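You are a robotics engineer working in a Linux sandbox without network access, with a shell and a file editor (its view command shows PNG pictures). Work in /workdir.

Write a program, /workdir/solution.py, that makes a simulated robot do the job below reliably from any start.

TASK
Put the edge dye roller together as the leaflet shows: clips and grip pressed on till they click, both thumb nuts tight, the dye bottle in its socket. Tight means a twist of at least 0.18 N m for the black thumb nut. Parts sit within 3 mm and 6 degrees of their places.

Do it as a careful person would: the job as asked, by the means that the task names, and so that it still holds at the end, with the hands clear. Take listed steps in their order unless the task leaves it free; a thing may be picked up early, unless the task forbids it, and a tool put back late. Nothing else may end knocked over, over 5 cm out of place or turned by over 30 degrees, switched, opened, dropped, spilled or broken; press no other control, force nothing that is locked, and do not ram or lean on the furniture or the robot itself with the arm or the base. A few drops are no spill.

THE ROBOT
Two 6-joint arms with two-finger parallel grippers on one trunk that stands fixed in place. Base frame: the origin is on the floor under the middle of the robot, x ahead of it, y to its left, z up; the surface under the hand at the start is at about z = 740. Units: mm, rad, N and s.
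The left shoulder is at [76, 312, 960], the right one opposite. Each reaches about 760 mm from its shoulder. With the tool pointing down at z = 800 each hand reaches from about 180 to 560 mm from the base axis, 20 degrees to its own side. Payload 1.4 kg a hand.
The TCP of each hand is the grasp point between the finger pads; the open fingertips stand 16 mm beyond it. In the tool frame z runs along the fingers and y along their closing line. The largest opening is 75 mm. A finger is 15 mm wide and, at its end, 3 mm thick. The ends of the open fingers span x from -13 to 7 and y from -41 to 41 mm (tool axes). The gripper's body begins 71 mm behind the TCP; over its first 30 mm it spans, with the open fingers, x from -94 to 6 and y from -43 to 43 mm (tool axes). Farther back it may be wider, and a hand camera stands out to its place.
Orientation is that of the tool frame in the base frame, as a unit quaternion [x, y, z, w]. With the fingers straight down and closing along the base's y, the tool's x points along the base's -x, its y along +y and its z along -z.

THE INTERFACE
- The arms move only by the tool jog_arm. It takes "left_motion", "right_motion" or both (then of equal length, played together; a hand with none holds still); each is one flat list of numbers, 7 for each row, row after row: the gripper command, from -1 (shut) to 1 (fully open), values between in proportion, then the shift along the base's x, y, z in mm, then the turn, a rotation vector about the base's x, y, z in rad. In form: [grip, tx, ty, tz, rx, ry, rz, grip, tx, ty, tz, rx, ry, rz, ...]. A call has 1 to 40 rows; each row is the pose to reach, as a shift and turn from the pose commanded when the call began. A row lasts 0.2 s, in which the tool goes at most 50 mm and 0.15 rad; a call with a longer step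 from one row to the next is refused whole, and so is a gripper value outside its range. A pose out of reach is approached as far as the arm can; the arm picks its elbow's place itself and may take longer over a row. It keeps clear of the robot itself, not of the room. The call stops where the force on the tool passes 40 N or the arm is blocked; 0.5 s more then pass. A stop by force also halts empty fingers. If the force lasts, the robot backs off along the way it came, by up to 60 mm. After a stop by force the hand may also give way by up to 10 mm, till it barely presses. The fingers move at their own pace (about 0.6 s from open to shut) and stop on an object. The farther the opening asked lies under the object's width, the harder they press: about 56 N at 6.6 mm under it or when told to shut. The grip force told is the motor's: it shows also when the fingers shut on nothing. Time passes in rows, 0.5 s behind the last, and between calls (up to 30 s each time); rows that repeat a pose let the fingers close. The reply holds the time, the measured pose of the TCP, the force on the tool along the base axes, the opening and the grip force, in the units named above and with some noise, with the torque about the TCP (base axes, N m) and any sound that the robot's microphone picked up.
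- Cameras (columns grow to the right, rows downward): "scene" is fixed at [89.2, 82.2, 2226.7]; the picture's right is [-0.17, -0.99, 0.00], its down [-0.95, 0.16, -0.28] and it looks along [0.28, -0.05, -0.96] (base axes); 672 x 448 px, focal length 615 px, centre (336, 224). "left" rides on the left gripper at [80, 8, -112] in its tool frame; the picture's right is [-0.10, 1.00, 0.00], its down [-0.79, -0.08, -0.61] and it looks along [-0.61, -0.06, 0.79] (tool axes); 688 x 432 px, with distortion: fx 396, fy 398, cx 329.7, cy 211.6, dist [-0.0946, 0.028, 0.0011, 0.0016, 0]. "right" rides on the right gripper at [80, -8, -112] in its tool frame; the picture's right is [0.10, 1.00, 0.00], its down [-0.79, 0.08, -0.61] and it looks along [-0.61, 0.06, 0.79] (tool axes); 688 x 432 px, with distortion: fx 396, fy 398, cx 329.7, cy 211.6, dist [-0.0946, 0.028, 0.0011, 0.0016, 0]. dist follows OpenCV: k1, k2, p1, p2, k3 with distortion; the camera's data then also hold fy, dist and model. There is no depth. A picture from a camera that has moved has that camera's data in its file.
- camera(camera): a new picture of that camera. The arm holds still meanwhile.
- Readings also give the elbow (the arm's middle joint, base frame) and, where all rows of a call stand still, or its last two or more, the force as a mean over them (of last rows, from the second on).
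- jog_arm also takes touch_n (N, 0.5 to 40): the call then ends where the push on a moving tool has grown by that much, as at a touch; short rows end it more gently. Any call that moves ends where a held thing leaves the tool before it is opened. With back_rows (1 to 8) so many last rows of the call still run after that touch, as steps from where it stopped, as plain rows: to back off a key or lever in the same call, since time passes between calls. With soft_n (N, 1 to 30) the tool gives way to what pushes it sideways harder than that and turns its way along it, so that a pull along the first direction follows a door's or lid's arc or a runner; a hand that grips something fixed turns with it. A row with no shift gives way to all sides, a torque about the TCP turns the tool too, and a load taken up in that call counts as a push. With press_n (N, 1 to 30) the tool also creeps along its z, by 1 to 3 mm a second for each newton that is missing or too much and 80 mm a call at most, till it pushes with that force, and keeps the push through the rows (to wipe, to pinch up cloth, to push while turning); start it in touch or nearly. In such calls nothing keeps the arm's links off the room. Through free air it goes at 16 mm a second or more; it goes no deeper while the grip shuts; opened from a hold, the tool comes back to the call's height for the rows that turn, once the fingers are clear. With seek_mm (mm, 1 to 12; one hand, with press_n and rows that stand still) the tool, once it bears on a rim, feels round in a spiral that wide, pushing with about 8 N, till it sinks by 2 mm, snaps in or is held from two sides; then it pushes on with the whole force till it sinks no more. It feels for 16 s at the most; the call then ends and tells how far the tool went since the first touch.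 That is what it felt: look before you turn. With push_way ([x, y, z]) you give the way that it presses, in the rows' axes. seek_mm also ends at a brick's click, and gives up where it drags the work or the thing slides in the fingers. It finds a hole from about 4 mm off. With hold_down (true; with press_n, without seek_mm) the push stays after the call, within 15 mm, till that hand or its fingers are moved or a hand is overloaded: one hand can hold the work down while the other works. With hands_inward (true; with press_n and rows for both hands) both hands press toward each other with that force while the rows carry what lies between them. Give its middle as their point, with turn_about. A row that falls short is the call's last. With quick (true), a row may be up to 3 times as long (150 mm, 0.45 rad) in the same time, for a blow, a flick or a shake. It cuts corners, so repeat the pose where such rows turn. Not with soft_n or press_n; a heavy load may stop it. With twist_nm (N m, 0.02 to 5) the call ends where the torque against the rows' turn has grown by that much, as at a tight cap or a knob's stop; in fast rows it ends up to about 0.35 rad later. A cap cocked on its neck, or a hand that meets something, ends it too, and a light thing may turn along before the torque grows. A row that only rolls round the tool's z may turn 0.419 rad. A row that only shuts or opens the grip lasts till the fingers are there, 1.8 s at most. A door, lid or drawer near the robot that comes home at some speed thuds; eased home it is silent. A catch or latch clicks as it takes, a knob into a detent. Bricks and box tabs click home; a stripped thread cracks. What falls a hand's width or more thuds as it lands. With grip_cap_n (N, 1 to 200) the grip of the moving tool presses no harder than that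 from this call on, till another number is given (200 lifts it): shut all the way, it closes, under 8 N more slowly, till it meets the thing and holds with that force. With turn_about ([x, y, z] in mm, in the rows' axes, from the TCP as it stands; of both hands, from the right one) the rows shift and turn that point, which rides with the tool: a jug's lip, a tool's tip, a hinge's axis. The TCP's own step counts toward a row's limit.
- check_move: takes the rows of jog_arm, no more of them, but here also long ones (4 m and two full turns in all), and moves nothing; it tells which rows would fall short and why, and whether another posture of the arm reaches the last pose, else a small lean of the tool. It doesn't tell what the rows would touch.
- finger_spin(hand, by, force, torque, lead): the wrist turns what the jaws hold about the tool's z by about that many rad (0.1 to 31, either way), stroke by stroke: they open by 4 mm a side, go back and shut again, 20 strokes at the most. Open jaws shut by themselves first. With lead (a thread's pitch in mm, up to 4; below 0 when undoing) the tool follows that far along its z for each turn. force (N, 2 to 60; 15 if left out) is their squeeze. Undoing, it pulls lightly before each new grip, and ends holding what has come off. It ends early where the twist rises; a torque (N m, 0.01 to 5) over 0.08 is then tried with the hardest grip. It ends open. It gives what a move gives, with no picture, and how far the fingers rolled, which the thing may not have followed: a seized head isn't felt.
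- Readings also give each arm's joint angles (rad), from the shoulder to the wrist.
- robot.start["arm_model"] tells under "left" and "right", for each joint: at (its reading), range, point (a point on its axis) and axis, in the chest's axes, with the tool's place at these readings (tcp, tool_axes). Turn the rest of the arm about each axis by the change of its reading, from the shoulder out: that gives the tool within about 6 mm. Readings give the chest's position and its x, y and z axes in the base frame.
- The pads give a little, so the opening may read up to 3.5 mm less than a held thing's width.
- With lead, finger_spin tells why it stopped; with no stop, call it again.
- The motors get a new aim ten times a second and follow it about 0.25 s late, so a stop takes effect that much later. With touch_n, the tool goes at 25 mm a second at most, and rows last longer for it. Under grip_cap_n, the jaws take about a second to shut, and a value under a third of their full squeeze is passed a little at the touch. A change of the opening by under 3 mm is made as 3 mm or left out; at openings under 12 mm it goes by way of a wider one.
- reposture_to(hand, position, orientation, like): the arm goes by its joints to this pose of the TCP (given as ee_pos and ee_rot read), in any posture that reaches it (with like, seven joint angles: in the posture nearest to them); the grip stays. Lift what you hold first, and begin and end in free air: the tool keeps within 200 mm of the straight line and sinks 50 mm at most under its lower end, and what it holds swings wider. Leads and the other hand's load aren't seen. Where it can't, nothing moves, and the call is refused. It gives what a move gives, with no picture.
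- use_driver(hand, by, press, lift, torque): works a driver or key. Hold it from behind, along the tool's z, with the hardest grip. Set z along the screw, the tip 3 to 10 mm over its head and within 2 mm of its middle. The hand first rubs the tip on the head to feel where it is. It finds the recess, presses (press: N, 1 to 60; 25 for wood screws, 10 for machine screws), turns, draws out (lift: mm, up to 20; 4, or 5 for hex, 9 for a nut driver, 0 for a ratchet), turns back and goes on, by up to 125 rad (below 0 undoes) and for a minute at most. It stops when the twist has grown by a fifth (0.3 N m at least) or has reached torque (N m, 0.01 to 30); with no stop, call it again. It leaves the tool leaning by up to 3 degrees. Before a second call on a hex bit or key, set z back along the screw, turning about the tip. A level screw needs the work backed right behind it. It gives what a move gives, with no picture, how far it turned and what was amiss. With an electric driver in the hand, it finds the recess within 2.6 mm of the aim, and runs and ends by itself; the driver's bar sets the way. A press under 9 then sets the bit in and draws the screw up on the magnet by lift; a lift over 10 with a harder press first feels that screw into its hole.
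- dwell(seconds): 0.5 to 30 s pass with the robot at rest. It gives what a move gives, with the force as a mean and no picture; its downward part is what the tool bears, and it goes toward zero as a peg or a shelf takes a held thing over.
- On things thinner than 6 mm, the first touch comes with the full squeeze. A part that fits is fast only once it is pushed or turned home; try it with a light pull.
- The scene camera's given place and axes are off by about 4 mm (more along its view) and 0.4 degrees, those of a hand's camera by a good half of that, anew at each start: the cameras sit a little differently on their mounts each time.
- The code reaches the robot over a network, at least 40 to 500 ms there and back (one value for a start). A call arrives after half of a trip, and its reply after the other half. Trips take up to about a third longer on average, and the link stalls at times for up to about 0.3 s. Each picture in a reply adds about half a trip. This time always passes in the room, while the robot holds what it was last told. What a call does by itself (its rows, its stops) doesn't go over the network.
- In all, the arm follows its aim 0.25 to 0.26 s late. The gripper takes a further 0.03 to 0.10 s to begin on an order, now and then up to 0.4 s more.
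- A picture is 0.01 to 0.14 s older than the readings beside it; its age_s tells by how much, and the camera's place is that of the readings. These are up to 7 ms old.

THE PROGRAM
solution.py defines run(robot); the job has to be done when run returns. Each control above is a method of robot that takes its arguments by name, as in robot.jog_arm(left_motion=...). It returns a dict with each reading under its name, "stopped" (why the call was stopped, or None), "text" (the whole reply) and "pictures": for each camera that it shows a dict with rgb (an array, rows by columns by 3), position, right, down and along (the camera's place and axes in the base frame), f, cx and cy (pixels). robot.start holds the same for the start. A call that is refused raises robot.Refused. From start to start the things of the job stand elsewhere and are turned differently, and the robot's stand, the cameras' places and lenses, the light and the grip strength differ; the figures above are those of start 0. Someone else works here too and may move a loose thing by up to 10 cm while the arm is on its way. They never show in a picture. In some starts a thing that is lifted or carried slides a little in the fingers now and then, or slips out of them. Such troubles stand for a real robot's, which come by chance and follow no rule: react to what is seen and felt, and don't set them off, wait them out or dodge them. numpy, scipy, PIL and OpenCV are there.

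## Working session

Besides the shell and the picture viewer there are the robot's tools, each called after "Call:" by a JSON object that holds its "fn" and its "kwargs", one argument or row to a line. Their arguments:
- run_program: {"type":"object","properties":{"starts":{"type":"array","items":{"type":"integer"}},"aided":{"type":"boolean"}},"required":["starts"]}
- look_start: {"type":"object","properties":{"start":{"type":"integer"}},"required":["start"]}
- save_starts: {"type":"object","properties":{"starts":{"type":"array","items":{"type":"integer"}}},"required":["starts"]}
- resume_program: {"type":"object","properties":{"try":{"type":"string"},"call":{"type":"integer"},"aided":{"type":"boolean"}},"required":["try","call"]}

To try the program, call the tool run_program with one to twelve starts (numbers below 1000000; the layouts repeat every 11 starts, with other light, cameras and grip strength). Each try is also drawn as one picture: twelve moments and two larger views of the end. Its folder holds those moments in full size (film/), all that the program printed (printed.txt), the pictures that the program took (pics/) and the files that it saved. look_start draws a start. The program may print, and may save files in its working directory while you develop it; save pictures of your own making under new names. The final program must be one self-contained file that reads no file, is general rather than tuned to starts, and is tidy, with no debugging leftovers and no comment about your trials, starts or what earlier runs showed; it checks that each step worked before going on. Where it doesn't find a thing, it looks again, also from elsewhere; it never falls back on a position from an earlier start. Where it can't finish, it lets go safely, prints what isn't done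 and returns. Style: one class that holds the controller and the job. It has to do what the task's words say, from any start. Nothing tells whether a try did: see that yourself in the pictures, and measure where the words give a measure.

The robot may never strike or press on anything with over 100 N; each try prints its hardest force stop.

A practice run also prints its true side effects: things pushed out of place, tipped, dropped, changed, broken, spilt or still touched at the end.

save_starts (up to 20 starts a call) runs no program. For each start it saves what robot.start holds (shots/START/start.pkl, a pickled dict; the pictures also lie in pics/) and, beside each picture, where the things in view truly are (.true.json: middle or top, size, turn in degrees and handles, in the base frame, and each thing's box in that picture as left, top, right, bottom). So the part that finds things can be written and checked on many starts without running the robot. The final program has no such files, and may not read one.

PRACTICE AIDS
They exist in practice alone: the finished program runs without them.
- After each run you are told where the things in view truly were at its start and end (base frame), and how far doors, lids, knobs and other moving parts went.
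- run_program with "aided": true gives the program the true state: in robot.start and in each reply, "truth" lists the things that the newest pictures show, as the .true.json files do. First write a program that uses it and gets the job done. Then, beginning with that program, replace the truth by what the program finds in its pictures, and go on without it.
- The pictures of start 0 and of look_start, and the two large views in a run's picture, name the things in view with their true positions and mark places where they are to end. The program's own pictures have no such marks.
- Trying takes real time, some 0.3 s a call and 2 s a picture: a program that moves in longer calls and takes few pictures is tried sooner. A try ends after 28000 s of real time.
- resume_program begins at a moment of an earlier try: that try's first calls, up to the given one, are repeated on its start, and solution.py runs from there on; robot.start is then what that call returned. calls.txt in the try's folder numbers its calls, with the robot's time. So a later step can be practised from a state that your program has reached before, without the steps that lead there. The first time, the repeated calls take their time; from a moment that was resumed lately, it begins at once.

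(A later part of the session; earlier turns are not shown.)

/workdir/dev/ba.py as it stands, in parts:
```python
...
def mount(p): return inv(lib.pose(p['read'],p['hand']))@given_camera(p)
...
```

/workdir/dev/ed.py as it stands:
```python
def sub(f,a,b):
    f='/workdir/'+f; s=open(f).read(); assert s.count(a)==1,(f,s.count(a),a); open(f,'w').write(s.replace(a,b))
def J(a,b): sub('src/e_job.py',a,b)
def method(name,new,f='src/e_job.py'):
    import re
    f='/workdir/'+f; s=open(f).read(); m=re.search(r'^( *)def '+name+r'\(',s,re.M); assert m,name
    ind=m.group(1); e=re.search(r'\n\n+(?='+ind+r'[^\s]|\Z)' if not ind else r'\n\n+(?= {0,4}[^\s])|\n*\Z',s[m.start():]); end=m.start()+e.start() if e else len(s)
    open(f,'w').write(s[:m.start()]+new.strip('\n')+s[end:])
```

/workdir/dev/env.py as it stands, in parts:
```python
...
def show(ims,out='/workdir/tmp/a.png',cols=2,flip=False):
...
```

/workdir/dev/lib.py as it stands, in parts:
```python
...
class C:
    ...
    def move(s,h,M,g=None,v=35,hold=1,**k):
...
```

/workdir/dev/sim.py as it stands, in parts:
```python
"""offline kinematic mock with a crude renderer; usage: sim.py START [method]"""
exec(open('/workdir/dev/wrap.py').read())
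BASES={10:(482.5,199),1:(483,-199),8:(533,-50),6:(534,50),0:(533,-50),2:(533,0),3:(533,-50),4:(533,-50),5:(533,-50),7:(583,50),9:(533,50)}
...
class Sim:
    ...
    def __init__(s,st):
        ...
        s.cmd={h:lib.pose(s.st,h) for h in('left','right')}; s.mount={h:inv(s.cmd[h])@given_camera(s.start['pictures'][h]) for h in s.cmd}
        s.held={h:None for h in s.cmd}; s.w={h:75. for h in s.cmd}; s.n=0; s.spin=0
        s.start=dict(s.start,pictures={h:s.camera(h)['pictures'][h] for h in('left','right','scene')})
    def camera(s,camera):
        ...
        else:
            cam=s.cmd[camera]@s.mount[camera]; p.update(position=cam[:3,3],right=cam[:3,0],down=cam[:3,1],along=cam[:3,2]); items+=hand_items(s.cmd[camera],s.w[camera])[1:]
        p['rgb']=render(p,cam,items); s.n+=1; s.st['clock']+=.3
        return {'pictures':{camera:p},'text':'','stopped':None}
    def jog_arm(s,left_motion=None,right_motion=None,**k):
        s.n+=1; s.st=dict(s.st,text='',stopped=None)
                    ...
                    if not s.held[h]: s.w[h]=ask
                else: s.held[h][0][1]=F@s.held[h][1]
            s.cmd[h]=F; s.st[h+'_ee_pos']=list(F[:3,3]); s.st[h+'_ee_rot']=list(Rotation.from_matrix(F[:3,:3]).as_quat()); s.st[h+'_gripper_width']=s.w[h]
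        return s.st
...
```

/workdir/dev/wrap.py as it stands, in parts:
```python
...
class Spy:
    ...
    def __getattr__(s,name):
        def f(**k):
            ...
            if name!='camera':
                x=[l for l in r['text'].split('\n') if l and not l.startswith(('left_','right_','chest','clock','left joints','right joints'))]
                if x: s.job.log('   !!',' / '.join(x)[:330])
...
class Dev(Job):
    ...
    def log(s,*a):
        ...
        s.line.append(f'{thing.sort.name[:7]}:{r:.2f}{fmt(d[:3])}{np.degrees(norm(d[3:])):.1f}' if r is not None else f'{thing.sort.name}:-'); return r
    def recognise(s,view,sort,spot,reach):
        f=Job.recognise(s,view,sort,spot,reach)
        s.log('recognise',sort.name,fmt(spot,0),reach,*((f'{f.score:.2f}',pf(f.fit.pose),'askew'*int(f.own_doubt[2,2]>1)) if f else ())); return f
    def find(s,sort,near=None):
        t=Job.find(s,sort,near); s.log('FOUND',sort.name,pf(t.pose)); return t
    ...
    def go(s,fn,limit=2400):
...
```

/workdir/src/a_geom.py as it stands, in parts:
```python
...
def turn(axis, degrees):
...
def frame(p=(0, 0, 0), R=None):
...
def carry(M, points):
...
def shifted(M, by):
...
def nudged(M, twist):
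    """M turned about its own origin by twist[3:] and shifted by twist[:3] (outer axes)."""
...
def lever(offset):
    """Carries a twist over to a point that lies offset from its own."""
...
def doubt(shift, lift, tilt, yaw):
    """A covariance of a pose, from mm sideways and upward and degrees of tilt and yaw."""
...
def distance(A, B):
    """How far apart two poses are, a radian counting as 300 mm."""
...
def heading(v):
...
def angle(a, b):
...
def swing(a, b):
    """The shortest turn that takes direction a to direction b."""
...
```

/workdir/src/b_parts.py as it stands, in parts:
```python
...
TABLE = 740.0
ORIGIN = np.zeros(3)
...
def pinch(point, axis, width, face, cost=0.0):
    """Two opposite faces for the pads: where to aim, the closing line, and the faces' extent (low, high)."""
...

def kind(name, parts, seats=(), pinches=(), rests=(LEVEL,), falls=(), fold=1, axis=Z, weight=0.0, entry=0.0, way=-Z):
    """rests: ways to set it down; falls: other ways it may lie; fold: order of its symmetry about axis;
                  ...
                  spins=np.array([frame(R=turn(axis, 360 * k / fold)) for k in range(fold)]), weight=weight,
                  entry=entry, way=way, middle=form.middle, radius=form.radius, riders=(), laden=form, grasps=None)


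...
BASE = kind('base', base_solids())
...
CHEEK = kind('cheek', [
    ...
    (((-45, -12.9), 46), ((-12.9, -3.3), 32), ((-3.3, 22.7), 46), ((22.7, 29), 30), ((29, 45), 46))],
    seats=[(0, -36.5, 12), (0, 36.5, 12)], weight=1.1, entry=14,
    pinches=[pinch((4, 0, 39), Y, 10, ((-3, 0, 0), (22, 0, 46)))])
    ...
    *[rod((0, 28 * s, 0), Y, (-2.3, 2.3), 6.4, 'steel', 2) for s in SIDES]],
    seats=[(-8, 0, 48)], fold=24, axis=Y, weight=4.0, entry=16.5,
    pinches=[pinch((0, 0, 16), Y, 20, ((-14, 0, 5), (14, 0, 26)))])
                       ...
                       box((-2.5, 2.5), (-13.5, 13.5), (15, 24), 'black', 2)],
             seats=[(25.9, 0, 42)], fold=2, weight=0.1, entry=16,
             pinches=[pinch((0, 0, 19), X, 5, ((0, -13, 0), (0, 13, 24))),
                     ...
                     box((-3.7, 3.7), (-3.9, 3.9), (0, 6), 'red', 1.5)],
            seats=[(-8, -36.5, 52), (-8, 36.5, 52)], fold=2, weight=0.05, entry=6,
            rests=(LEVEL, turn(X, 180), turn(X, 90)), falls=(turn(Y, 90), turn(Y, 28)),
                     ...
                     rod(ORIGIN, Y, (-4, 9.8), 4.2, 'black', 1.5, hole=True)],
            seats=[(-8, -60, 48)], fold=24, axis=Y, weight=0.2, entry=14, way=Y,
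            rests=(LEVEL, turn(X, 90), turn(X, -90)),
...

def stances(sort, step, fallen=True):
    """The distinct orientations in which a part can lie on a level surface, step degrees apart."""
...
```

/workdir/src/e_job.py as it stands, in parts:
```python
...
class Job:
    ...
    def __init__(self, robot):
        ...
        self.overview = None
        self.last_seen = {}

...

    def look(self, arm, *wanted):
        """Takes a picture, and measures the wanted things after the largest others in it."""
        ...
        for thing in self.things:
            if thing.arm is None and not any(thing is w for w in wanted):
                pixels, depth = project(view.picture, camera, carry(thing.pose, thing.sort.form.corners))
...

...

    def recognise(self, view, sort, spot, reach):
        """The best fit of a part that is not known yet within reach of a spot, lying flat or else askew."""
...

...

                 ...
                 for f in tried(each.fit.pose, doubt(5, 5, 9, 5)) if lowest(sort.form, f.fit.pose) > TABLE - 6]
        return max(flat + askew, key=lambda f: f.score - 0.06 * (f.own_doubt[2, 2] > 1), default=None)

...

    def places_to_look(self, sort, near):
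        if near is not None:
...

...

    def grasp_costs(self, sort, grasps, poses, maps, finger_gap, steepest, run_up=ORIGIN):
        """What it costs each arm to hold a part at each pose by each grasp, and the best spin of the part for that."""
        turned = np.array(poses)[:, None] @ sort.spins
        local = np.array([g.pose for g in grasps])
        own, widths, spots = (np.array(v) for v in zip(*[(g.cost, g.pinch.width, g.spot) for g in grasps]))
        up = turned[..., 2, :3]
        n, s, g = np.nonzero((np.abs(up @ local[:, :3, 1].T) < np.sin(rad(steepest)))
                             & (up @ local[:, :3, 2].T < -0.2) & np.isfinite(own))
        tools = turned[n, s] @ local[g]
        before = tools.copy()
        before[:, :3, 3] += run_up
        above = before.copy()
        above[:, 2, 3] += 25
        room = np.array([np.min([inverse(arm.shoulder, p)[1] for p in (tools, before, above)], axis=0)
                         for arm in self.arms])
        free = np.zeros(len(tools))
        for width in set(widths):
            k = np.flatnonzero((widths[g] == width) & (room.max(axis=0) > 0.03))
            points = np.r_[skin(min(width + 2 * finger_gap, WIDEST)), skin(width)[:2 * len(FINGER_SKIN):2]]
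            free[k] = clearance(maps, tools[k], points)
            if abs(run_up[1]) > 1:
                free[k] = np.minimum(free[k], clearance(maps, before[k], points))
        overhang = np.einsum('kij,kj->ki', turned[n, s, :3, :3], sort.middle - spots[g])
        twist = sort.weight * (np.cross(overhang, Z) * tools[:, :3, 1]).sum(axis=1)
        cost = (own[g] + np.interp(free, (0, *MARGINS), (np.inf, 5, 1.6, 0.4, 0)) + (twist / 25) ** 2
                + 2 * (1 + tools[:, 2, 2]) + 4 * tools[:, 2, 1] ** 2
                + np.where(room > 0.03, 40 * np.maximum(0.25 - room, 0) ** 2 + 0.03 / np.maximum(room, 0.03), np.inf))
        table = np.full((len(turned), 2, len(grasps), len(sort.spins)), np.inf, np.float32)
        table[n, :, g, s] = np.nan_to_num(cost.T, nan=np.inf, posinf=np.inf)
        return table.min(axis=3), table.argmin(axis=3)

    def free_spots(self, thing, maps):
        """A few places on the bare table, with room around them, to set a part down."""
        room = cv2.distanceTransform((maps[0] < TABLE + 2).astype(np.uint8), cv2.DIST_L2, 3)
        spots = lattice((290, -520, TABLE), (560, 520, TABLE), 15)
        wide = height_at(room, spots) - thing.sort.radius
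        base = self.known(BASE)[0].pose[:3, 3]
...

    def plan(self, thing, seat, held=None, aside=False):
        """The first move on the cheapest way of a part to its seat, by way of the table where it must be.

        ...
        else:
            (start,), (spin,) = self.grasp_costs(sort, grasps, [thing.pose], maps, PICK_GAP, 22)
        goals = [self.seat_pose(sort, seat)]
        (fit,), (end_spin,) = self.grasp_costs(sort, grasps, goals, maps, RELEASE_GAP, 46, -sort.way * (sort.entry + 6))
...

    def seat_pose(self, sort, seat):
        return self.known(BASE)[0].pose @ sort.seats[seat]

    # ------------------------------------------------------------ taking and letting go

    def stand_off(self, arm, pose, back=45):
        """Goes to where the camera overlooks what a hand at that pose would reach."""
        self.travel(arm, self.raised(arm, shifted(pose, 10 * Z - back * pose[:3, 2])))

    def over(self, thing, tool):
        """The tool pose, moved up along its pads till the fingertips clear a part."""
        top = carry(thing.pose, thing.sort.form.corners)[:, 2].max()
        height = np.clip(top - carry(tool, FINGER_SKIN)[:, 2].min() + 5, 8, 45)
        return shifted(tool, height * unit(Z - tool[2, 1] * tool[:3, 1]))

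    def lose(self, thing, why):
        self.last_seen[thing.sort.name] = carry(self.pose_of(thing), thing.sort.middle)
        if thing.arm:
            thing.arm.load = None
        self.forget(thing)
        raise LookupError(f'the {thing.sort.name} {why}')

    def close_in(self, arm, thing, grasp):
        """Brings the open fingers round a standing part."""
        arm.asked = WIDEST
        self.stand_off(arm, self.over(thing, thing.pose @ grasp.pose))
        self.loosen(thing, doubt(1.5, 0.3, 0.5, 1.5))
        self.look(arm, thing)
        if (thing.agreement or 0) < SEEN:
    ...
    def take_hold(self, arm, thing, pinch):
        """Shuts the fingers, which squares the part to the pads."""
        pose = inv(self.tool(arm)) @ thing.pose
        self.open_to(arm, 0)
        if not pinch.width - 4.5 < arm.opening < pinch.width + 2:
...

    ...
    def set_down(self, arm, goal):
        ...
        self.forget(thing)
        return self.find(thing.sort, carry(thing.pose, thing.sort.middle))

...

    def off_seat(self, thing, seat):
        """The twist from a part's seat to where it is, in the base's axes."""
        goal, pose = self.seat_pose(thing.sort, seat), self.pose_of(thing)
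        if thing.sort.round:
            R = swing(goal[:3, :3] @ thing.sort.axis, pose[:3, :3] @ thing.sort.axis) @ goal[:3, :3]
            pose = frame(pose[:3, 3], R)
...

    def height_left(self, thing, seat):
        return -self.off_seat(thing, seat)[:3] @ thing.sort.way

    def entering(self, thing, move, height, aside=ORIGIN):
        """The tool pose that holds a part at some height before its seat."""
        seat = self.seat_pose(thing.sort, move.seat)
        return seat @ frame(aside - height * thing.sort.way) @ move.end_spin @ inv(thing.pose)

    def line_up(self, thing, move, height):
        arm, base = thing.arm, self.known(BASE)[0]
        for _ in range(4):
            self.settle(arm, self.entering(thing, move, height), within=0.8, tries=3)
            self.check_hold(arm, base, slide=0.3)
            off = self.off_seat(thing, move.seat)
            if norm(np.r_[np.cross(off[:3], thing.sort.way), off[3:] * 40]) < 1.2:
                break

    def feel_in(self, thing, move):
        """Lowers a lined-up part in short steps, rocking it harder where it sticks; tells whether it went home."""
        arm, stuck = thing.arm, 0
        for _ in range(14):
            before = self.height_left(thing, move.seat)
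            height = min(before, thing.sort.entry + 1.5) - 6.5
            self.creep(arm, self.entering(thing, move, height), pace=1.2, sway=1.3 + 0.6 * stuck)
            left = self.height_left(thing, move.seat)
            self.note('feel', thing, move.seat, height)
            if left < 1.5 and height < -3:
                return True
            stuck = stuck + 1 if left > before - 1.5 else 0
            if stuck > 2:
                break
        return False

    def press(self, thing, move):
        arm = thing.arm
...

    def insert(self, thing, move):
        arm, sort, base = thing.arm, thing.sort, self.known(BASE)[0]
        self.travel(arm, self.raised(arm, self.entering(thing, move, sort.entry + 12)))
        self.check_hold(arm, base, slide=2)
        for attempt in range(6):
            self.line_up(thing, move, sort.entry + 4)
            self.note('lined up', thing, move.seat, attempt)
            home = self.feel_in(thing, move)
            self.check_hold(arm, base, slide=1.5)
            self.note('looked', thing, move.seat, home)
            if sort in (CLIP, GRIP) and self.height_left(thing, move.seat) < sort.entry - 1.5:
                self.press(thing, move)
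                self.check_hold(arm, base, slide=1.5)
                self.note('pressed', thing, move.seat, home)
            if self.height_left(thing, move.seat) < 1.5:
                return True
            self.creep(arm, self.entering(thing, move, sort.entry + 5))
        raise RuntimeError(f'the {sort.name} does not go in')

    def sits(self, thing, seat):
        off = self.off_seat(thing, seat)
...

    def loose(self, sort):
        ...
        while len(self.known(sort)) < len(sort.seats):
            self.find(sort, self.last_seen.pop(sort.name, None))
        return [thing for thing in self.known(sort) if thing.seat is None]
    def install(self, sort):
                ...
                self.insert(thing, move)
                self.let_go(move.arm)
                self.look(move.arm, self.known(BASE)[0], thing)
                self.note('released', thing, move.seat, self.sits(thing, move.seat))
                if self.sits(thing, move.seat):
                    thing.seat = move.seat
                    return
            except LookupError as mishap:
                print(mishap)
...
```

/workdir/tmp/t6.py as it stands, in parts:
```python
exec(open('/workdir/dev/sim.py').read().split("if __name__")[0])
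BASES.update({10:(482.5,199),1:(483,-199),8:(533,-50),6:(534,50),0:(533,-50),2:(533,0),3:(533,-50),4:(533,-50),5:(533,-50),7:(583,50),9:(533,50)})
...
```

View /workdir/tmp/a.png

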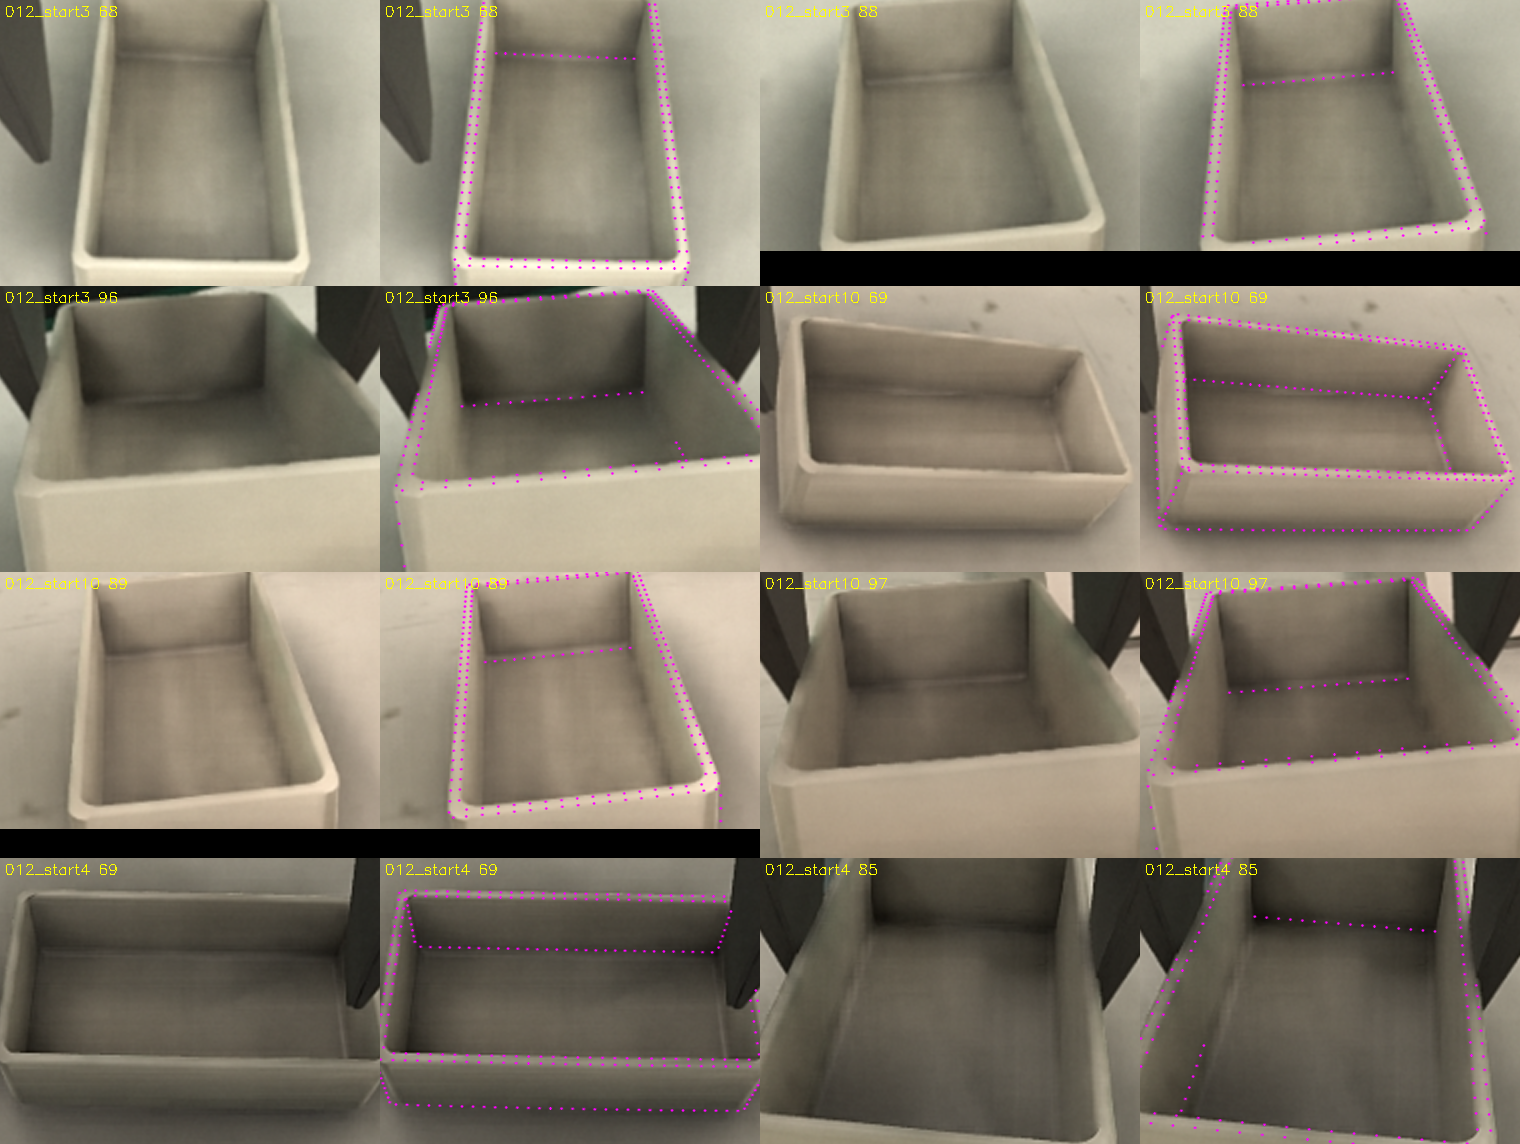

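```bash
cd /workdir; cat > /tmp/e2.py <<'E'
exec(open('/workdir/dev/ed.py').read())
method('creep','''
    def creep(self, arm, goal, pace=2.0, sway=1.3, push=ORIGIN, **options):
        """Goes slowly and straight to a pose, rocking the joints so that their friction doesn't bend the way."""
        start, end = arm.aim, self.command_for(arm, goal, push)
        rock = gap(self.command_for(arm, goal, push, sway), end)
        count = min(max(2, int(distance(start, end) / pace) + 1), 36)
        return self.send(arm, [nudged(nudged(start, gap(end, start) * min(1, (k + 1) / count)),
                                      rock * (-1) ** k * min(1, (count + 2 - k) / 3)) for k in range(count + 3)],
                         **options)
''')
method('grasp_costs','''
    def grasp_costs(self, sort, grasps, poses, maps, finger_gap, steepest, run_up=ORIGIN):
        """What it costs to hold a part, by pose, arm, grasp and spin of the part."""
        turned = np.array(poses)[:, None] @ sort.spins
        local = np.array([g.pose for g in grasps])
        own, widths, spots = (np.array(v) for v in zip(*[(g.cost, g.pinch.width, g.spot) for g in grasps]))
        up = turned[..., 2, :3]
        n, s, g = np.nonzero((np.abs(up @ local[:, :3, 1].T) < np.sin(rad(steepest)))
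                             & (up @ local[:, :3, 2].T < -0.2) & np.isfinite(own))
        tools = turned[n, s] @ local[g]
        before = tools.copy()
        before[:, :3, 3] += run_up
        above = before.copy()
        above[:, 2, 3] += 25
        room = np.array([np.min([inverse(arm.shoulder, p)[1] for p in (tools, before, above)], axis=0)
                         for arm in self.arms])
        free = np.zeros(len(tools))
        for width in set(widths):
            k = np.flatnonzero((widths[g] == width) & (room.max(axis=0) > 0.03))
            points = np.r_[skin(min(width + 2 * finger_gap, WIDEST)), skin(width)[:2 * len(FINGER_SKIN):2]]
            free[k] = clearance(maps, tools[k], points)
            if abs(run_up[1]) > 1:
                free[k] = np.minimum(free[k], clearance(maps, before[k], points))
        overhang = np.einsum('kij,kj->ki', turned[n, s, :3, :3], sort.middle - spots[g])
        twist = sort.weight * (np.cross(overhang, Z) * tools[:, :3, 1]).sum(axis=1)
        cost = (own[g] + np.interp(free, (0, *MARGINS), (np.inf, 5, 1.6, 0.4, 0)) + (twist / 25) ** 2
                + 2 * (1 + tools[:, 2, 2]) + 4 * tools[:, 2, 1] ** 2
                + np.where(room > 0.03, 40 * np.maximum(0.25 - room, 0) ** 2 + 0.03 / np.maximum(room, 0.03), np.inf))
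        table = np.full((len(turned), 2, len(grasps), len(sort.spins)), np.inf, np.float32)
        table[n, :, g, s] = np.nan_to_num(cost.T, nan=np.inf, posinf=np.inf)
        return table

    def best_spins(self, *how):
        table = self.grasp_costs(*how)
        return table.min(axis=3), table.argmin(axis=3)
''')
s=open('/workdir/src/e_job.py').read()
a=s.index('    def plan(self'); s=s[:a]+s[a:].replace('self.grasp_costs(','self.best_spins(')
open('/workdir/src/e_job.py','w').write(s)
method('seat_pose','''
    def seat_pose(self, sort, seat):
        """Where a part is to go, given how the parts that take it have come to sit."""
        base = self.known(BASE)[0].pose
        pose = base @ sort.seats[seat]
        hosts = [t for t in self.things if t.sort.name == sort.host and t.seat is not None
                 and (len(sort.seats) == 1 or t.seat == seat)]
        moves = []
        for host in hosts:
            due = base @ host.sort.seats[host.seat]
            moves.append((lever(pose[:3, 3] - due[:3, 3] if len(hosts) == 1 else (pose - due)[2, 3] * Z)
                          @ misplacement(host.sort, host.pose, due))[:3])
        return shifted(pose, np.mean(moves, axis=0)) if hosts else pose
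''')
method('off_seat','''
    def off_seat(self, thing, seat):
        """The twist from a part's seat to where it is."""
        return misplacement(thing.sort, self.pose_of(thing), self.seat_pose(thing.sort, seat))
''')
method('height_left','''
    def height_left(self, thing, seat):
        """How far the part, at its hindmost corner, still is from its seat."""
        off, sort = self.off_seat(thing, seat), thing.sort
        return -((off[:3] + np.cross(off[3:], sort.form.corners)) @ sort.way).min()
''')
method('line_up','''
    def line_up(self, thing, move, height):
        arm = thing.arm
        for _ in range(3):
            self.settle(arm, self.entering(thing, move, height), within=1.1, tries=2)
            self.check_hold(arm, self.known(BASE)[0], slide=0.3)
            off = self.off_seat(thing, move.seat)
            if norm(np.r_[np.cross(off[:3], thing.sort.way), off[3:] * 40]) < 1.5:
                break
''')
method('feel_in','''
    def feel_in(self, thing, move):
        """Lowers a lined-up part in short steps, pushing and rocking it harder where it sticks."""
        arm, sort = thing.arm, thing.sort
        force = stuck = 0
        for _ in range(9):
            before = -self.off_seat(thing, move.seat)[:3] @ sort.way
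            inside = before < sort.entry - 2.5
            height = max(min(before, sort.entry + 1.5) - (7 if inside else 6), -3)
            self.creep(arm, self.entering(thing, move, height), pace=1.5, sway=1.3 + 0.4 * stuck, push=sort.way * force)
            left = -self.off_seat(thing, move.seat)[:3] @ sort.way
            self.note('feel', thing, move.seat, height, float(force))
            stuck = stuck + 1 if left > before - 1.2 else 0
            if stuck > 1 or (left < 1 and height < -2):
                return
            force = np.clip(force + 0.4 * (left - height - 1), 0, 5 if left < sort.entry - 2.5 else 1)
''')
method('insert','''
    def insert(self, thing, move):
        arm, sort, base = thing.arm, thing.sort, self.known(BASE)[0]
        self.travel(arm, self.raised(arm, self.entering(thing, move, sort.entry + 12)))
        self.check_hold(arm, base, slide=2)
        for attempt in range(6):
            self.line_up(thing, move, sort.entry + 4)
            self.note('lined up', thing, move.seat, attempt)
            self.feel_in(thing, move)
            self.check_hold(arm, base, slide=1.5)
            self.note('looked', thing, move.seat, self.height_left(thing, move.seat))
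            if sort in (CLIP, GRIP) and self.height_left(thing, move.seat) < sort.entry - 1.5:
                self.press(thing, move)
                self.check_hold(arm, base, slide=1.5)
                self.note('pressed', thing, move.seat)
            if self.height_left(thing, move.seat) < (sort.entry + 1.5 if sort is NUT else 2.3):
                return
            self.creep(arm, self.entering(thing, move, sort.entry + 5), pace=3)
        raise RuntimeError(f'the {sort.name} does not go in')
''')
method('sits','''
    def sits(self, view, thing, seat):
        """Whether a picture shows a part in its seat as well as anywhere near it; if so, it counts as fitted."""
        sort, base = thing.sort, self.known(BASE)[0]
        self.measure(view, thing)
        off, free = self.off_seat(thing, seat), thing.agreement or 0
        pose = nudged(thing.pose, -off)
        rows = self.riding(pose, base) - self.riding(pose, view.arm)
        fit = align(view.picture, self.camera_of(view.arm), sort.form, pose, sort.play + rows @ self.spread @ rows.T,
                    self.around(view.arm, thing), self.rng)
        self.note('released', thing, seat, f'{free:.2f}', f'{fit.agreement:.2f}' if fit else None)
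        if not fit or fit.agreement < max(SEEN - 0.05, free - 0.05):
            return False
        if abs(misplacement(sort, fit.pose, pose)[:3] @ sort.way) > 1.5:
            return False
        thing.pose, thing.seat = pose, seat
        self.tie(thing, self.riding(pose, base), sort.play)
        self.measure(view, thing)
        return True
''')
J('''                self.let_go(move.arm)
                self.look(move.arm, self.known(BASE)[0], thing)
                self.note('released', thing, move.seat, self.sits(thing, move.seat))
                if self.sits(thing, move.seat):
                    thing.seat = move.seat
                    return
''','''                if sort is NUT:
                    self.screw_down(thing, move)
                self.let_go(move.arm)
                if self.sits(self.look(move.arm, self.known(BASE)[0], but=thing), thing, move.seat):
                    return
''')
J("def look(self, arm, *wanted):","def look(self, arm, *wanted, but=None):")
J("if thing.arm is None and not any(thing is w for w in wanted):","if thing.arm is None and not any(thing is w for w in (but, *wanted)):")
J('''    def sits(self''','''    def strokes_for(self, nut, arm):
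        """The grasp of a nut on its stud that allows the longest turn, and that turn's first and last angle."""
        grasps = [g for g in grasps_of(NUT) if g.pinch is NUT.pinches[0]]
        costs = self.grasp_costs(NUT, grasps, [nut], self.maps(), RELEASE_GAP + 1, 8)[0, int(arm is self.arms[1])]
        best = (-np.inf,)
        for count in range(2, 14):
            worst = np.max([np.roll(costs, k, axis=1) for k in range(count + 1)], axis=0)
            g, first = np.unravel_index(worst.argmin(), worst.shape)
            best = max(best, (np.log(count) * 6 - worst[g, first], g, first * 15, (first - count) * 15))
        if not np.isfinite(best[0]):
            raise RuntimeError('the nut cannot be turned')
        return grasps[best[1]], best[2], best[3]

    def screw_down(self, thing, move):
        arm, seat = thing.arm, self.seat_pose(NUT, move.seat)
        height = -self.off_seat(thing, move.seat)[:3] @ NUT.way
        here = self.tool(arm)
        spin = seat @ frame(R=turn(Z, 0))
        poses = [seat @ frame(R=turn(Z, -a)) @ inv(seat) @ here for a in np.arange(6, 121, 6)]
        room = inverse(arm.shoulder, np.array(poses))[1] > 0.05
        free = clearance(self.maps(), np.array(poses), skin(arm.opening)) > 0
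        poses = poses[:int(np.cumprod(room & free).sum())]
        self.note('first turn', thing, move.seat, len(poses) * 6)
        if poses:
            self.send(arm, [self.command_for(arm, p, -2 * Z) for p in poses])
        self.check_hold(arm, self.known(BASE)[0])
        self.note('turned', thing, move.seat)
        self.let_go(arm)
        self.look(arm, thing)
        self.note('free', thing, move.seat)
        thing.pose = frame(thing.pose[:3, 3], seat[:3, :3])
        kept, self.things = self.things, [t for t in self.things if t is not thing]
        grasp, first, last = self.strokes_for(thing.pose, arm)
        self.things = kept
        self.note('strokes', thing, move.seat, first, last, angle(grasp.pose[:3, 2], -Z))
        thing.pose = thing.pose @ frame(R=turn(Z, first))
        self.close_in(arm, thing, grasp)
        angles = (last - first) * eased(rad(first - last) * 300, 42)
        for k in range(45):
            seat = self.seat_pose(NUT, move.seat)
            nut = frame(np.r_[seat[:2, 3], thing.pose[2, 3]], seat[:3, :3]) @ frame(R=turn(Z, first))
            path = [nut @ frame(R=turn(Z, a)) @ grasp.pose for a in np.r_[0, angles]]
            self.open_to(arm, 0)
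            width = arm.opening
            self.send(arm, [self.command_for(arm, p, -1.0 * Z) for p in path[1:]])
            lag = gap(self.tool(arm), path[-1])
            self.note('stroke', thing, move.seat, k, width, 'lag', lag[:3].round(1), np.degrees(lag[3:]).round(1), 'T', arm.torque, arm.force)
            if np.degrees(lag[5]) > 4:
                break
            self.send(arm, [arm.read])
            self.open_to(arm, 27 + 2 * RELEASE_GAP + 2)
            self.send(arm, [self.command_for(arm, p) for p in path[-2::-1]])
            if k % 3 == 0:
                self.loosen(thing, doubt(0.2, 1, 0.3, 0))
                self.look(arm, self.known(BASE)[0], thing)
        self.take_hold(arm, thing, grasp.pinch)

    def sits(self''')
method('lose','''
    def lose(self, thing, why):
        """Gives a part up as missing, and keeps the poses where it most likely is."""
        hints = [self.pose_of(thing)]
        if thing.arm:
            thing.arm.load = None
            near = [pose for pose in [thing.origin] + [self.seat_pose(thing.sort, k) for k in range(len(thing.sort.seats))]
                    if norm((pose - hints[0])[:2, 3]) < 30]
            hints = near + [resting(thing.sort, hints[0][:3, :3], np.r_[hints[0][:2, 3], TABLE])]
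        self.hints[thing.sort.name] = hints
        self.forget(thing)
        raise LookupError(f'the {thing.sort.name} {why}')
''')
J("self.last_seen = {}","self.hints = {}")
J("self.find(sort, self.last_seen.pop(sort.name, None))","self.find(sort, self.hints.pop(sort.name, ()))")
J("return self.find(thing.sort, carry(thing.pose, thing.sort.middle))","self.find(thing.sort, [thing.pose])")
J("        pose = inv(self.tool(arm)) @ thing.pose\n","        pose, thing.origin = inv(self.tool(arm)) @ thing.pose, thing.pose\n")
J("def recognise(self, view, sort, spot, reach):","def recognise(self, view, sort, spot, reach, hints=()):")
J('''        return max(flat + askew, key=''','''        hinted = [f for pose in hints for f in tried(pose, doubt(3, 0.9, 1.5, 3))]
        return max(hinted + flat + askew, key=''')
method('places_to_look','''
    def places_to_look(self, sort, hints):
        for pose in hints:
            yield carry(pose, sort.middle), 50, 0
        for pose in hints[-1:]:
            yield carry(pose, sort.middle), 130, 1
            self.overview = None
        for spot in self.leads(sort):
            yield spot, 45, 0
        for spot in lattice((310, -600, TABLE), (710, 600, TABLE), 200):
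            yield spot, 130, -1
''')
method('find','''
    def find(self, sort, hints=()):
        """Looks for one more thing of a sort: at hinted poses, where the scene camera shows its like, everywhere."""
        for spot, reach, side in self.places_to_look(sort, hints):
            view = self.go_and_look(spot, away=int(200 + sort.radius / 2 + reach / 2), side=side)
            found = view and self.recognise(view, sort, spot, reach, hints)
            if not found or found.score < SEEN:
                continue
            thing = self.adopt(view, sort, found)
            for rider, place in sort.riders:
                self.add(rider, thing.pose @ frame(place), doubt(1.0, 0.4, 0.6, 0.8), thing)
            if sort in FIXTURES and found.score > SURE:
                return thing
            spot = carry(thing.pose, sort.middle)
            view = self.go_and_look(spot, thing, away=int(190 + sort.radius / 2), side=side - 1 if side > -1 else 1)
            if sort in FIXTURES or (thing.agreement or 0) > max(SEEN + 0.03, found.score - 0.15, 0.95 - found.score):
                return thing
            self.forget(thing)
            found = view and self.recognise(view, sort, spot, 35)
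            if found and found.score > SURE:
                return self.adopt(view, sort, found)
        raise RuntimeError(f'no {sort.name} can be found')
''')
B='src/b_parts.py'
sub(B,"weight=0.0, entry=0.0, way=-Z):","weight=0.0, entry=0.0, way=-Z,\n         host=None, wobble=ORIGIN):")
sub(B,"entry=entry, way=way, middle","entry=entry, way=way, host=host,\n                  play=doubt(0.6, 0.25, 0.4, 0.5) + np.diag(np.r_[ORIGIN, rad(wobble) ** 2]), middle")
sub(B,"weight=1.1, entry=14,","weight=1.1, entry=14, wobble=2 * X,")
sub(B,"weight=4.0, entry=16.5,","weight=4.0, entry=16.5, host='cheek',")
sub(B,"weight=0.1, entry=16,","weight=0.1, entry=16, host='cheek', wobble=2 * Y,")
sub(B,"weight=0.05, entry=6,","weight=0.05, entry=6, host='cheek', wobble=np.array([2, 1, 2]),")
sub(B,"entry=14, way=Y,","entry=14, way=Y, host='roller',")
sub(B,"def stances(",'''def misplacement(sort, pose, due):
    """The twist from where a part should be to where it is, leaving out turns that don't show."""
    if sort.round:
        pose = frame(pose[:3, 3], swing(due[:3, :3] @ sort.axis, pose[:3, :3] @ sort.axis) @ due[:3, :3])
    return gap(nearest_spin(sort, pose, due), due)


def stances(''')
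W='dev/wrap.py'
sub(W,"def recognise(s,view,sort,spot,reach):\n        f=Job.recognise(s,view,sort,spot,reach)","def recognise(s,view,sort,spot,reach,*k):\n        f=Job.recognise(s,view,sort,spot,reach,*k)")
sub(W,"def find(s,sort,near=None):","def find(s,sort,near=()):")
sub(W,"'left joints','right joints'","'left joints','right joints','stops so far'")
E
python3 /tmp/e2.py; cat > dev/probe_body.py <<'E'
def probe_body(j):
    rng=np.random.default_rng(1); out=[]
    for arm in j.arms:
        for other in j.arms:
            if other is not arm: j.park(other)
        j.travel(arm,frame(arm.shoulder+(270,-150*arm.side,0),aimed(-20*arm.side,0,0)))
        poses=[]
        for _ in range(40000):
            p=np.array([rng.uniform(170,400),rng.uniform(-330,330),rng.uniform(750,930)])
            M=frame(p,aimed(heading(p-arm.shoulder),rng.uniform(-40,50),rng.uniform(-120,120))@turn(X,rng.normal()*15))
            q,room=inverse(arm.shoulder,M)
            if np.minimum(q-LIMITS[:,0],LIMITS[:,1]-q).min()>.05 and distance(forward(arm.shoulder,q),M)<.5 and carry(M,HAND_SKIN)[:,0].min()<250: poses.append(M)
            if len(poses)>=450: break
        for M in poses:
            try: r=j.robot.r.check_move(**{arm.name+'_motion':[1.0,*map(float,gap(M,arm.aim))]}); out.append((arm.name,M,r['text']))
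            except j.robot.Refused as e: out.append((arm.name,M,'REFUSED '+str(e)))
        pickle.dump(out,open('body.pkl','wb'))
E
cat > solution.py <<'E'
exec(open('/workdir/dev/wrap.py').read())
exec(open('/workdir/dev/probe_body.py').read())
def run(robot):
    j=Dev(robot); st=int(os.getcwd().split('start')[-1])
    def part(steps,need):
        for sort in FIXTURES+need:
            while len(j.known(sort))<max(1,len(sort.seats)): j.find(sort)
        for sort in steps:
            while j.loose(sort): j.install(sort)
    if st==11: j.go(lambda:probe_body(j),700)
    elif st in (4,3,5): j.go(lambda:part([PLATE,FENCE,NUT],(BOTTLE,NUT)),1000)
    elif st in (7,9): j.go(lambda:part([NUT,BOTTLE],(BOTTLE,NUT)),1000)
    else: j.go(lambda:part([CHEEK,ROLLER,CLIP,GRIP],(BOTTLE,CLIP)),1000)
E
python3 - <<'E'
exec(open('/workdir/dev/ed.py').read())
sub('dev/sim.py',"                else: s.held[h][0][1]=F@s.held[h][1]\n","""                else:
                    t=s.held[h][0]; M=F@s.held[h][1]
                    for seat in t[0].seats:
                        d=(inv(s.W[0][1]@seat)@M)[:3,3]; over=d@t[0].way+(9 if t[0] is NUT and s.spin<40 else 0); s.spin+=t[0] is NUT and norm(d)<12
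                        if norm(np.cross(d,t[0].way))<9 and over>0: F=shifted(F,-t[0].way*over)
                    F=shifted(F,Z*max(0,740-lowest(t[0].form,F@s.held[h][1]))); t[1]=F@s.held[h][1]
""")
sub('dev/sim.py',"s.cmd[h]=F; s.st","s.cmd[h]=prev; s.at[h]=F; s.st")
sub('dev/sim.py',"s.held={h:None","s.at=dict(s.cmd); s.held={h:None")
sub('dev/sim.py',"cam=s.cmd[camera]@s.mount[camera];","cam=s.at[camera]@s.mount[camera];")
sub('dev/sim.py',"hand_items(s.cmd[camera]","hand_items(s.at[camera]")
E
(time timeout 560 python3 dev/sim.py 3); grep -v '^       ' runs/sim3/log.txt | grep -v 'feel\|recog\|stroke ' | cut -c1-150 | tail -n 70
```

```text
the roller is not where it was
the roller is not where it was
the roller is not where it was
the roller is not where it was
cent call last):
  File "<string>", line 66, in go
  File "/workdir/src/e_job.py", line 825, in work
    self.install(sort)
    ~~~~~~~~~~~~^^^^^^
  File "/workdir/src/e_job.py", line 785, in install
    moves = [(self.plan(thing, seat), thing) for thing in self.loose(sort) for seat in seats]
                                                          ~~~~~~~~~~^^^^^^
  File "/workdir/src/e_job.py", line 777, in loose
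    self.find(sort, self.hints.pop(sort.name, ()))
    ~~~~~~~~~^^^^^^^^^^^^^^^^^^^^^^^^^^^^^^^^^^^^^
  File "<string>", line 55, in find
  File "/workdir/src/e_job.py", line 402, in find
    raise RuntimeError(f'no {sort.name} can be found')
RuntimeError: no roller can be found

[16 41s] FOUND bottle (735.4 277.1 739.9)(0.0 0.0 0.1)
[20 50s] FOUND trough (500.8 471.0 739.9)(53.0 -0.0 0.0)
[25 63s] FOUND nut (587.0 -583.1 740.0)(0.0 0.0 0.0)
[29 72s] FOUND nut (706.6 -226.1 740.0)(-0.0 0.1 -0.0)
[34 86s] FOUND clip (428.2 284.1 740.0)(86.1 -0.0 -0.0)
[38 95s] FOUND clip (662.3 179.9 740.0)(62.9 -0.0 0.0)
[38 95s] PICK trough (500.5 471.0 739.8)(53.0 -0.0 0.0) left seat 0 cost 2.5 w 52 z (0.37 0.49 -0.79) x (-0.48 -0.63 -0.61) -> z (0.61 0.00 -0.79) x (
[48 113s] held open 51 vs plan (-0.0 -0.0 -0.1)(-0.0 -0.0 -0.0)
[53 125s] lined up trough 0 (0.5 -0.3 18.8)(0.1 -0.1 0.0) 0 F (0.5 0.3 0.0) lag (0.2 -0.2 0.4)
[57 133s] looked trough 0 (0.1 -0.2 0.2)(-0.0 -0.2 0.0) 0.4 F (0.5 0.3 0.0) lag (0.3 -0.2 3.0)
[63 140s] released trough 0 (-1.1 0.6 -0.1)(0.2 0.3 -0.1) 0.75 0.75
[63 140s] PICK cheek (526.5 205.2 749.1)(-2.0 -0.0 0.1) left seat 1 cost 2.0 w 10 z (0.50 -0.02 -0.87) x (-0.87 0.03 -0.50) -> z (0.50 -0.00 -0.87) x 
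[74 158s] held open 9 vs plan (-0.5 -0.1 0.1)(0.0 -0.2 -0.1)
[81 170s] lined up cheek 1 (0.7 -0.4 18.9)(-0.1 -0.1 0.0) 0 F (0.5 0.3 0.0) lag (0.3 -0.2 0.5)
[85 178s] looked cheek 1 (0.6 -0.3 0.4)(-0.0 -0.1 0.0) 0.4 F (0.5 0.3 0.0) lag (0.4 -0.3 3.4)
[91 186s] released cheek 1 (-2.3 1.4 0.0)(-0.1 0.6 0.0) 0.77 0.76
[91 186s] PICK cheek (528.6 265.2 749.1)(-2.0 0.0 0.0) left seat 0 cost 2.8 w 10 z (0.71 -0.02 -0.71) x (-0.71 0.03 -0.71) -> z (0.71 -0.00 -0.71) x (
[102 204s] held open 9 vs plan (-1.1 -0.2 -0.2)(0.1 -0.2 -0.1)
[109 217s] lined up cheek 0 (0.6 -0.5 19.2)(-0.1 -0.2 0.0) 0 F (0.5 0.3 0.0) lag (0.3 -0.2 0.7)
[113 225s] looked cheek 0 (0.5 -0.4 0.0)(-0.1 -0.1 -0.0) 0.1 F (0.5 0.3 0.0) lag (0.4 -0.4 3.1)
[119 233s] released cheek 0 (-1.5 1.9 -0.6)(0.3 0.5 -0.0) 0.75 0.74
[119 233s] PICK roller (417.5 -227.0 781.1)(-9.0 0.0 0.0) right seat 0 cost 1.0 w 20 z (0.38 -0.06 -0.92) x (-0.91 0.15 -0.38) -> z (0.38 0.00 -0.92) 
[130 257s] held open 19 vs plan (-0.0 -0.0 0.0)(0.1 -0.0 0.1)
[138 272s] lined up roller 0 (0.7 0.2 21.3)(0.1 -0.0 0.0) 0 F (0.3 0.6 0.3) lag (0.3 0.1 0.5)
[143 282s] looked roller 0 (0.5 0.2 0.1)(-0.2 0.0 -0.1) 0.2 F (0.3 0.6 0.3) lag (0.8 0.4 4.1)
[149 290s] released roller 0 (0.5 0.2 0.1)(-0.2 0.0 -0.1) 0.12 0.11
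[149 290s] PICK roller (523.6 -48.0 787.8)(-0.2 0.0 -0.1) right seat 0 cost 1.0 w 20 z (0.38 -0.00 -0.92) x (-0.92 0.00 -0.38) -> z (0.38 -0.00 -0.92)
[151 291s] LOST roller is not where it was
[155 297s] FOUND roller (511.9 -52.8 769.6)(0.2 0.1 -1.5)
[155 297s] PICK roller (511.9 -52.8 769.6)(0.2 0.1 -1.5) right seat 0 cost 2.5 w 20 z (0.38 -0.02 -0.92) x (-0.92 -0.01 -0.38) -> z (0.38 -0.00 -0.92)
[169 320s] held open 19 vs plan (-1.0 0.2 -0.5)(-0.1 -0.1 0.2)
[177 332s] lined up roller 0 (0.5 0.2 21.3)(0.0 -0.0 0.0) 0 F (0.3 0.6 0.3) lag (0.3 0.1 0.5)
[182 342s] looked roller 0 (0.5 0.4 0.1)(-0.1 0.0 -0.0) 0.1 F (0.3 0.6 0.3) lag (0.8 0.5 3.6)
[188 350s] released roller 0 (0.5 0.4 0.1)(-0.1 0.0 -0.0) 0.13 0.13
[188 350s] PICK roller (523.4 -47.8 787.9)(-0.1 -0.0 -0.0) right seat 0 cost 1.0 w 20 z (0.38 -0.00 -0.92) x (-0.92 0.00 -0.38) -> z (0.38 -0.00 -0.92
[190 351s] LOST roller is not where it was
[194 357s] FOUND roller (512.0 -52.5 769.8)(0.3 0.0 -1.1)
[194 357s] PICK roller (512.0 -52.5 769.8)(0.3 0.0 -1.1) right seat 0 cost 2.6 w 20 z (0.38 -0.02 -0.92) x (-0.92 -0.01 -0.38) -> z (0.38 -0.00 -0.92)
[208 380s] held open 19 vs plan (-0.9 0.2 -0.8)(0.0 -0.1 0.1)
[216 392s] lined up roller 0 (0.7 0.3 21.3)(0.1 -0.0 0.0) 0 F (0.3 0.6 0.3) lag (0.3 0.1 0.5)
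[221 401s] looked roller 0 (0.7 0.4 -0.0)(-0.1 0.0 -0.0) 0.1 F (0.3 0.6 0.3) lag (0.9 0.5 3.3)
[227 410s] released roller 0 (0.7 0.4 -0.0)(-0.1 0.0 -0.0) 0.13 0.12
[227 410s] PICK roller (523.4 -47.8 787.9)(-0.1 -0.1 -0.0) right seat 0 cost 1.0 w 20 z (0.38 -0.00 -0.92) x (-0.92 0.00 -0.38) -> z (0.38 -0.00 -0.92
[229 411s] LOST roller is not where it was
[233 417s] FOUND roller (511.9 -52.5 769.7)(0.3 0.0 -1.2)
[233 417s] PICK roller (511.9 -52.5 769.7)(0.3 0.0 -1.2) right seat 0 cost 2.6 w 20 z (0.38 -0.02 -0.92) x (-0.92 -0.01 -0.38) -> z (0.38 -0.00 -0.92)
[247 439s] held open 19 vs plan (-0.9 0.2 -0.6)(-0.0 -0.2 0.1)
[255 451s] lined up roller 0 (0.7 0.3 21.3)(0.1 -0.0 0.0) 0 F (0.3 0.6 0.3) lag (0.3 0.1 0.5)
[260 461s] looked roller 0 (0.8 0.5 -0.1)(-0.1 0.0 -0.0) -0.1 F (0.3 0.6 0.3) lag (0.9 0.5 3.1)
[266 469s] released roller 0 (0.8 0.5 -0.1)(-0.1 0.0 -0.0) 0.12 0.12
[266 469s] PICK roller (523.5 -47.7 787.8)(-0.1 -0.1 -0.0) right seat 0 cost 1.0 w 20 z (0.38 -0.00 -0.92) x (-0.92 0.00 -0.38) -> z (0.38 -0.00 -0.92
[268 471s] LOST roller is not where it was
[332 621s] Traceback (most recent call last):
  File "<string>", line 66, in go
  File "/workdir/src/e_job.py", line 825, in work
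    self.install(sort)
    ~~~~~~~~~~~~^^^^^^
  File "/workdir/src/e_job.py", line 785, in install
    moves = [(self.plan(thing, seat), thing) for thing in self.loose(sort) for seat in seats]
  File "/workdir/src/e_job.py", line 777, in loose
    self.find(sort, self.hints.pop(sort.name, ()))
    ~~~~~~~~~^^^^^^^^^^^^^^^^^^^^^^^^^^^^^^^^^^^^^
  File "<string>", line 55, in find
  File "/workdir/src/e_job.py", line 402, in find
    raise RuntimeError(f'no {sort.name} can be found')
RuntimeError: no roller can be found

[332 621s] END cpu 74
[332 621s] left flaws (-0.0 -0.0 0.0 0.0 0.0 0.0)
[332 621s] right flaws (0.0 0.1 -0.1 0.1 -0.0 0.0)
real	1m14.414s
user	1m13.309s
sys	0m1.336s
```

```bash
cd /workdir; python3 - <<'E'
exec(open('/workdir/dev/ed.py').read())
sub('dev/sim.py',"t=s.held[h][0]; M=F@s.held[h][1]\n","t=s.held[h][0]; Jq=jacobian(lib.SH[h],inverse(lib.SH[h],F)[0]); F=nudged(F,-Jq@(Jq[2]*t[0].weight/1000/STIFFNESS)*(ask<5 and not s.seated(t))); M=F@s.held[h][1]\n")
sub('dev/sim.py',"    def jog_arm(","    def seated(s,t): return any(norm((s.W[0][1]@q-t[1])[:3,3])<2 for q in t[0].seats)\n    def jog_arm(")
E
(time timeout 560 python3 dev/sim.py 3); grep -v '^       ' runs/sim3/log.txt | grep -v 'feel\|recog\|stroke \|held\|lined' | cut -c1-150 | tail -n 50
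```

```text
Traceback (most recent call last):
  File "<string>", line 66, in go
  File "/workdir/src/e_job.py", line 825, in work
    self.install(sort)
    ~~~~~~~~~~~~^^^^^^
  File "/workdir/src/e_job.py", line 788, in install
    raise RuntimeError(f'the {sort.name} cannot be reached')
RuntimeError: the cheek cannot be reached

[5 13s] FOUND base (533.0 -50.1 740.0)(-0.0 -0.0 -0.0)
[8 22s] FOUND parts board (557.5 239.1 740.0)(-2.0 -0.0 -0.0)
[11 30s] FOUND roller rest (451.5 -328.8 740.0)(-9.1 0.0 0.0)
[16 41s] FOUND bottle (735.4 277.1 739.9)(0.0 0.0 0.1)
[20 50s] FOUND trough (500.8 471.0 739.9)(53.0 -0.0 0.0)
[25 63s] FOUND nut (587.0 -583.1 740.0)(0.0 0.0 0.0)
[29 72s] FOUND nut (706.6 -226.1 740.0)(-0.0 0.1 -0.0)
[34 86s] FOUND clip (428.2 284.1 740.0)(86.1 -0.0 -0.0)
[38 95s] FOUND clip (662.3 179.9 740.0)(62.9 -0.0 0.0)
[38 95s] PICK trough (500.5 471.0 739.8)(53.0 -0.0 0.0) left seat 0 cost 2.5 w 52 z (0.37 0.49 -0.79) x (-0.48 -0.63 -0.61) -> z (0.61 0.00 -0.79) x (
[56 131s] looked trough 0 (1.5 -1.2 0.4)(-0.2 -0.6 -0.2) 1.1 F (0.5 0.3 0.0) lag (1.5 -1.0 3.0)
[62 138s] released trough 0 (0.0 -0.1 -0.1)(-0.0 0.0 -0.0) 0.78 0.78
[62 138s] PICK cheek (526.5 205.2 749.1)(-2.0 0.0 0.1) left seat 1 cost 2.0 w 10 z (0.50 -0.02 -0.87) x (-0.87 0.03 -0.50) -> z (0.50 -0.00 -0.87) x (
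[81 173s] looked cheek 1 (-8.5 5.1 -10.4)(1.2 1.8 -0.1) -8.9 F (0.5 0.3 0.0) lag (-0.1 0.1 3.5)
[87 181s] released cheek 1 (-11.0 6.9 -10.8)(1.2 2.2 -0.1) 0.80 0.25
[87 181s] PICK cheek (528.7 265.2 749.1)(-2.0 0.0 0.0) left seat 0 cost 2.8 w 10 z (0.71 -0.03 -0.71) x (-0.71 0.03 -0.71) -> z (0.71 -0.00 -0.71) x (
[105 214s] looked cheek 0 (0.4 -0.0 -0.1)(-0.0 -0.0 0.0) -0.1 F (0.5 0.3 0.0) lag (0.0 0.0 3.1)
[111 222s] released cheek 0 (-2.8 2.7 -0.6)(0.1 0.7 -0.1) 0.80 0.76
[111 222s] PICK cheek (520.8 -6.4 742.2)(-0.2 2.6 1.2) right seat 1 cost 3.6 w 10 z (0.46 0.02 -0.89) x (-0.89 0.01 -0.46) -> z (0.50 -0.00 -0.87) x (
[131 265s] looked cheek 1 (-8.4 -4.4 -10.9)(-0.9 1.9 0.1) -9.3 F (0.3 0.6 0.3) lag (-0.1 -0.0 2.6)
[137 272s] released cheek 1 (-12.1 -5.9 -10.7)(-0.4 2.5 0.1) 0.76 0.27
[137 272s] Traceback (most recent call last):
  File "<string>", line 66, in go
  File "/workdir/src/e_job.py", line 825, in work
    self.install(sort)
    ~~~~~~~~~~~~^^^^^^
  File "/workdir/src/e_job.py", line 788, in install
    raise RuntimeError(f'the {sort.name} cannot be reached')
RuntimeError: the cheek cannot be reached

[137 272s] END cpu 26
[137 272s] left flaws (-0.0 -0.1 0.0 0.0 0.0 0.0)
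[137 272s] right flaws (-0.1 0.4 -0.0 -0.1 0.3 0.1)
real	0m27.050s
user	0m26.144s
sys	0m0.910s
```

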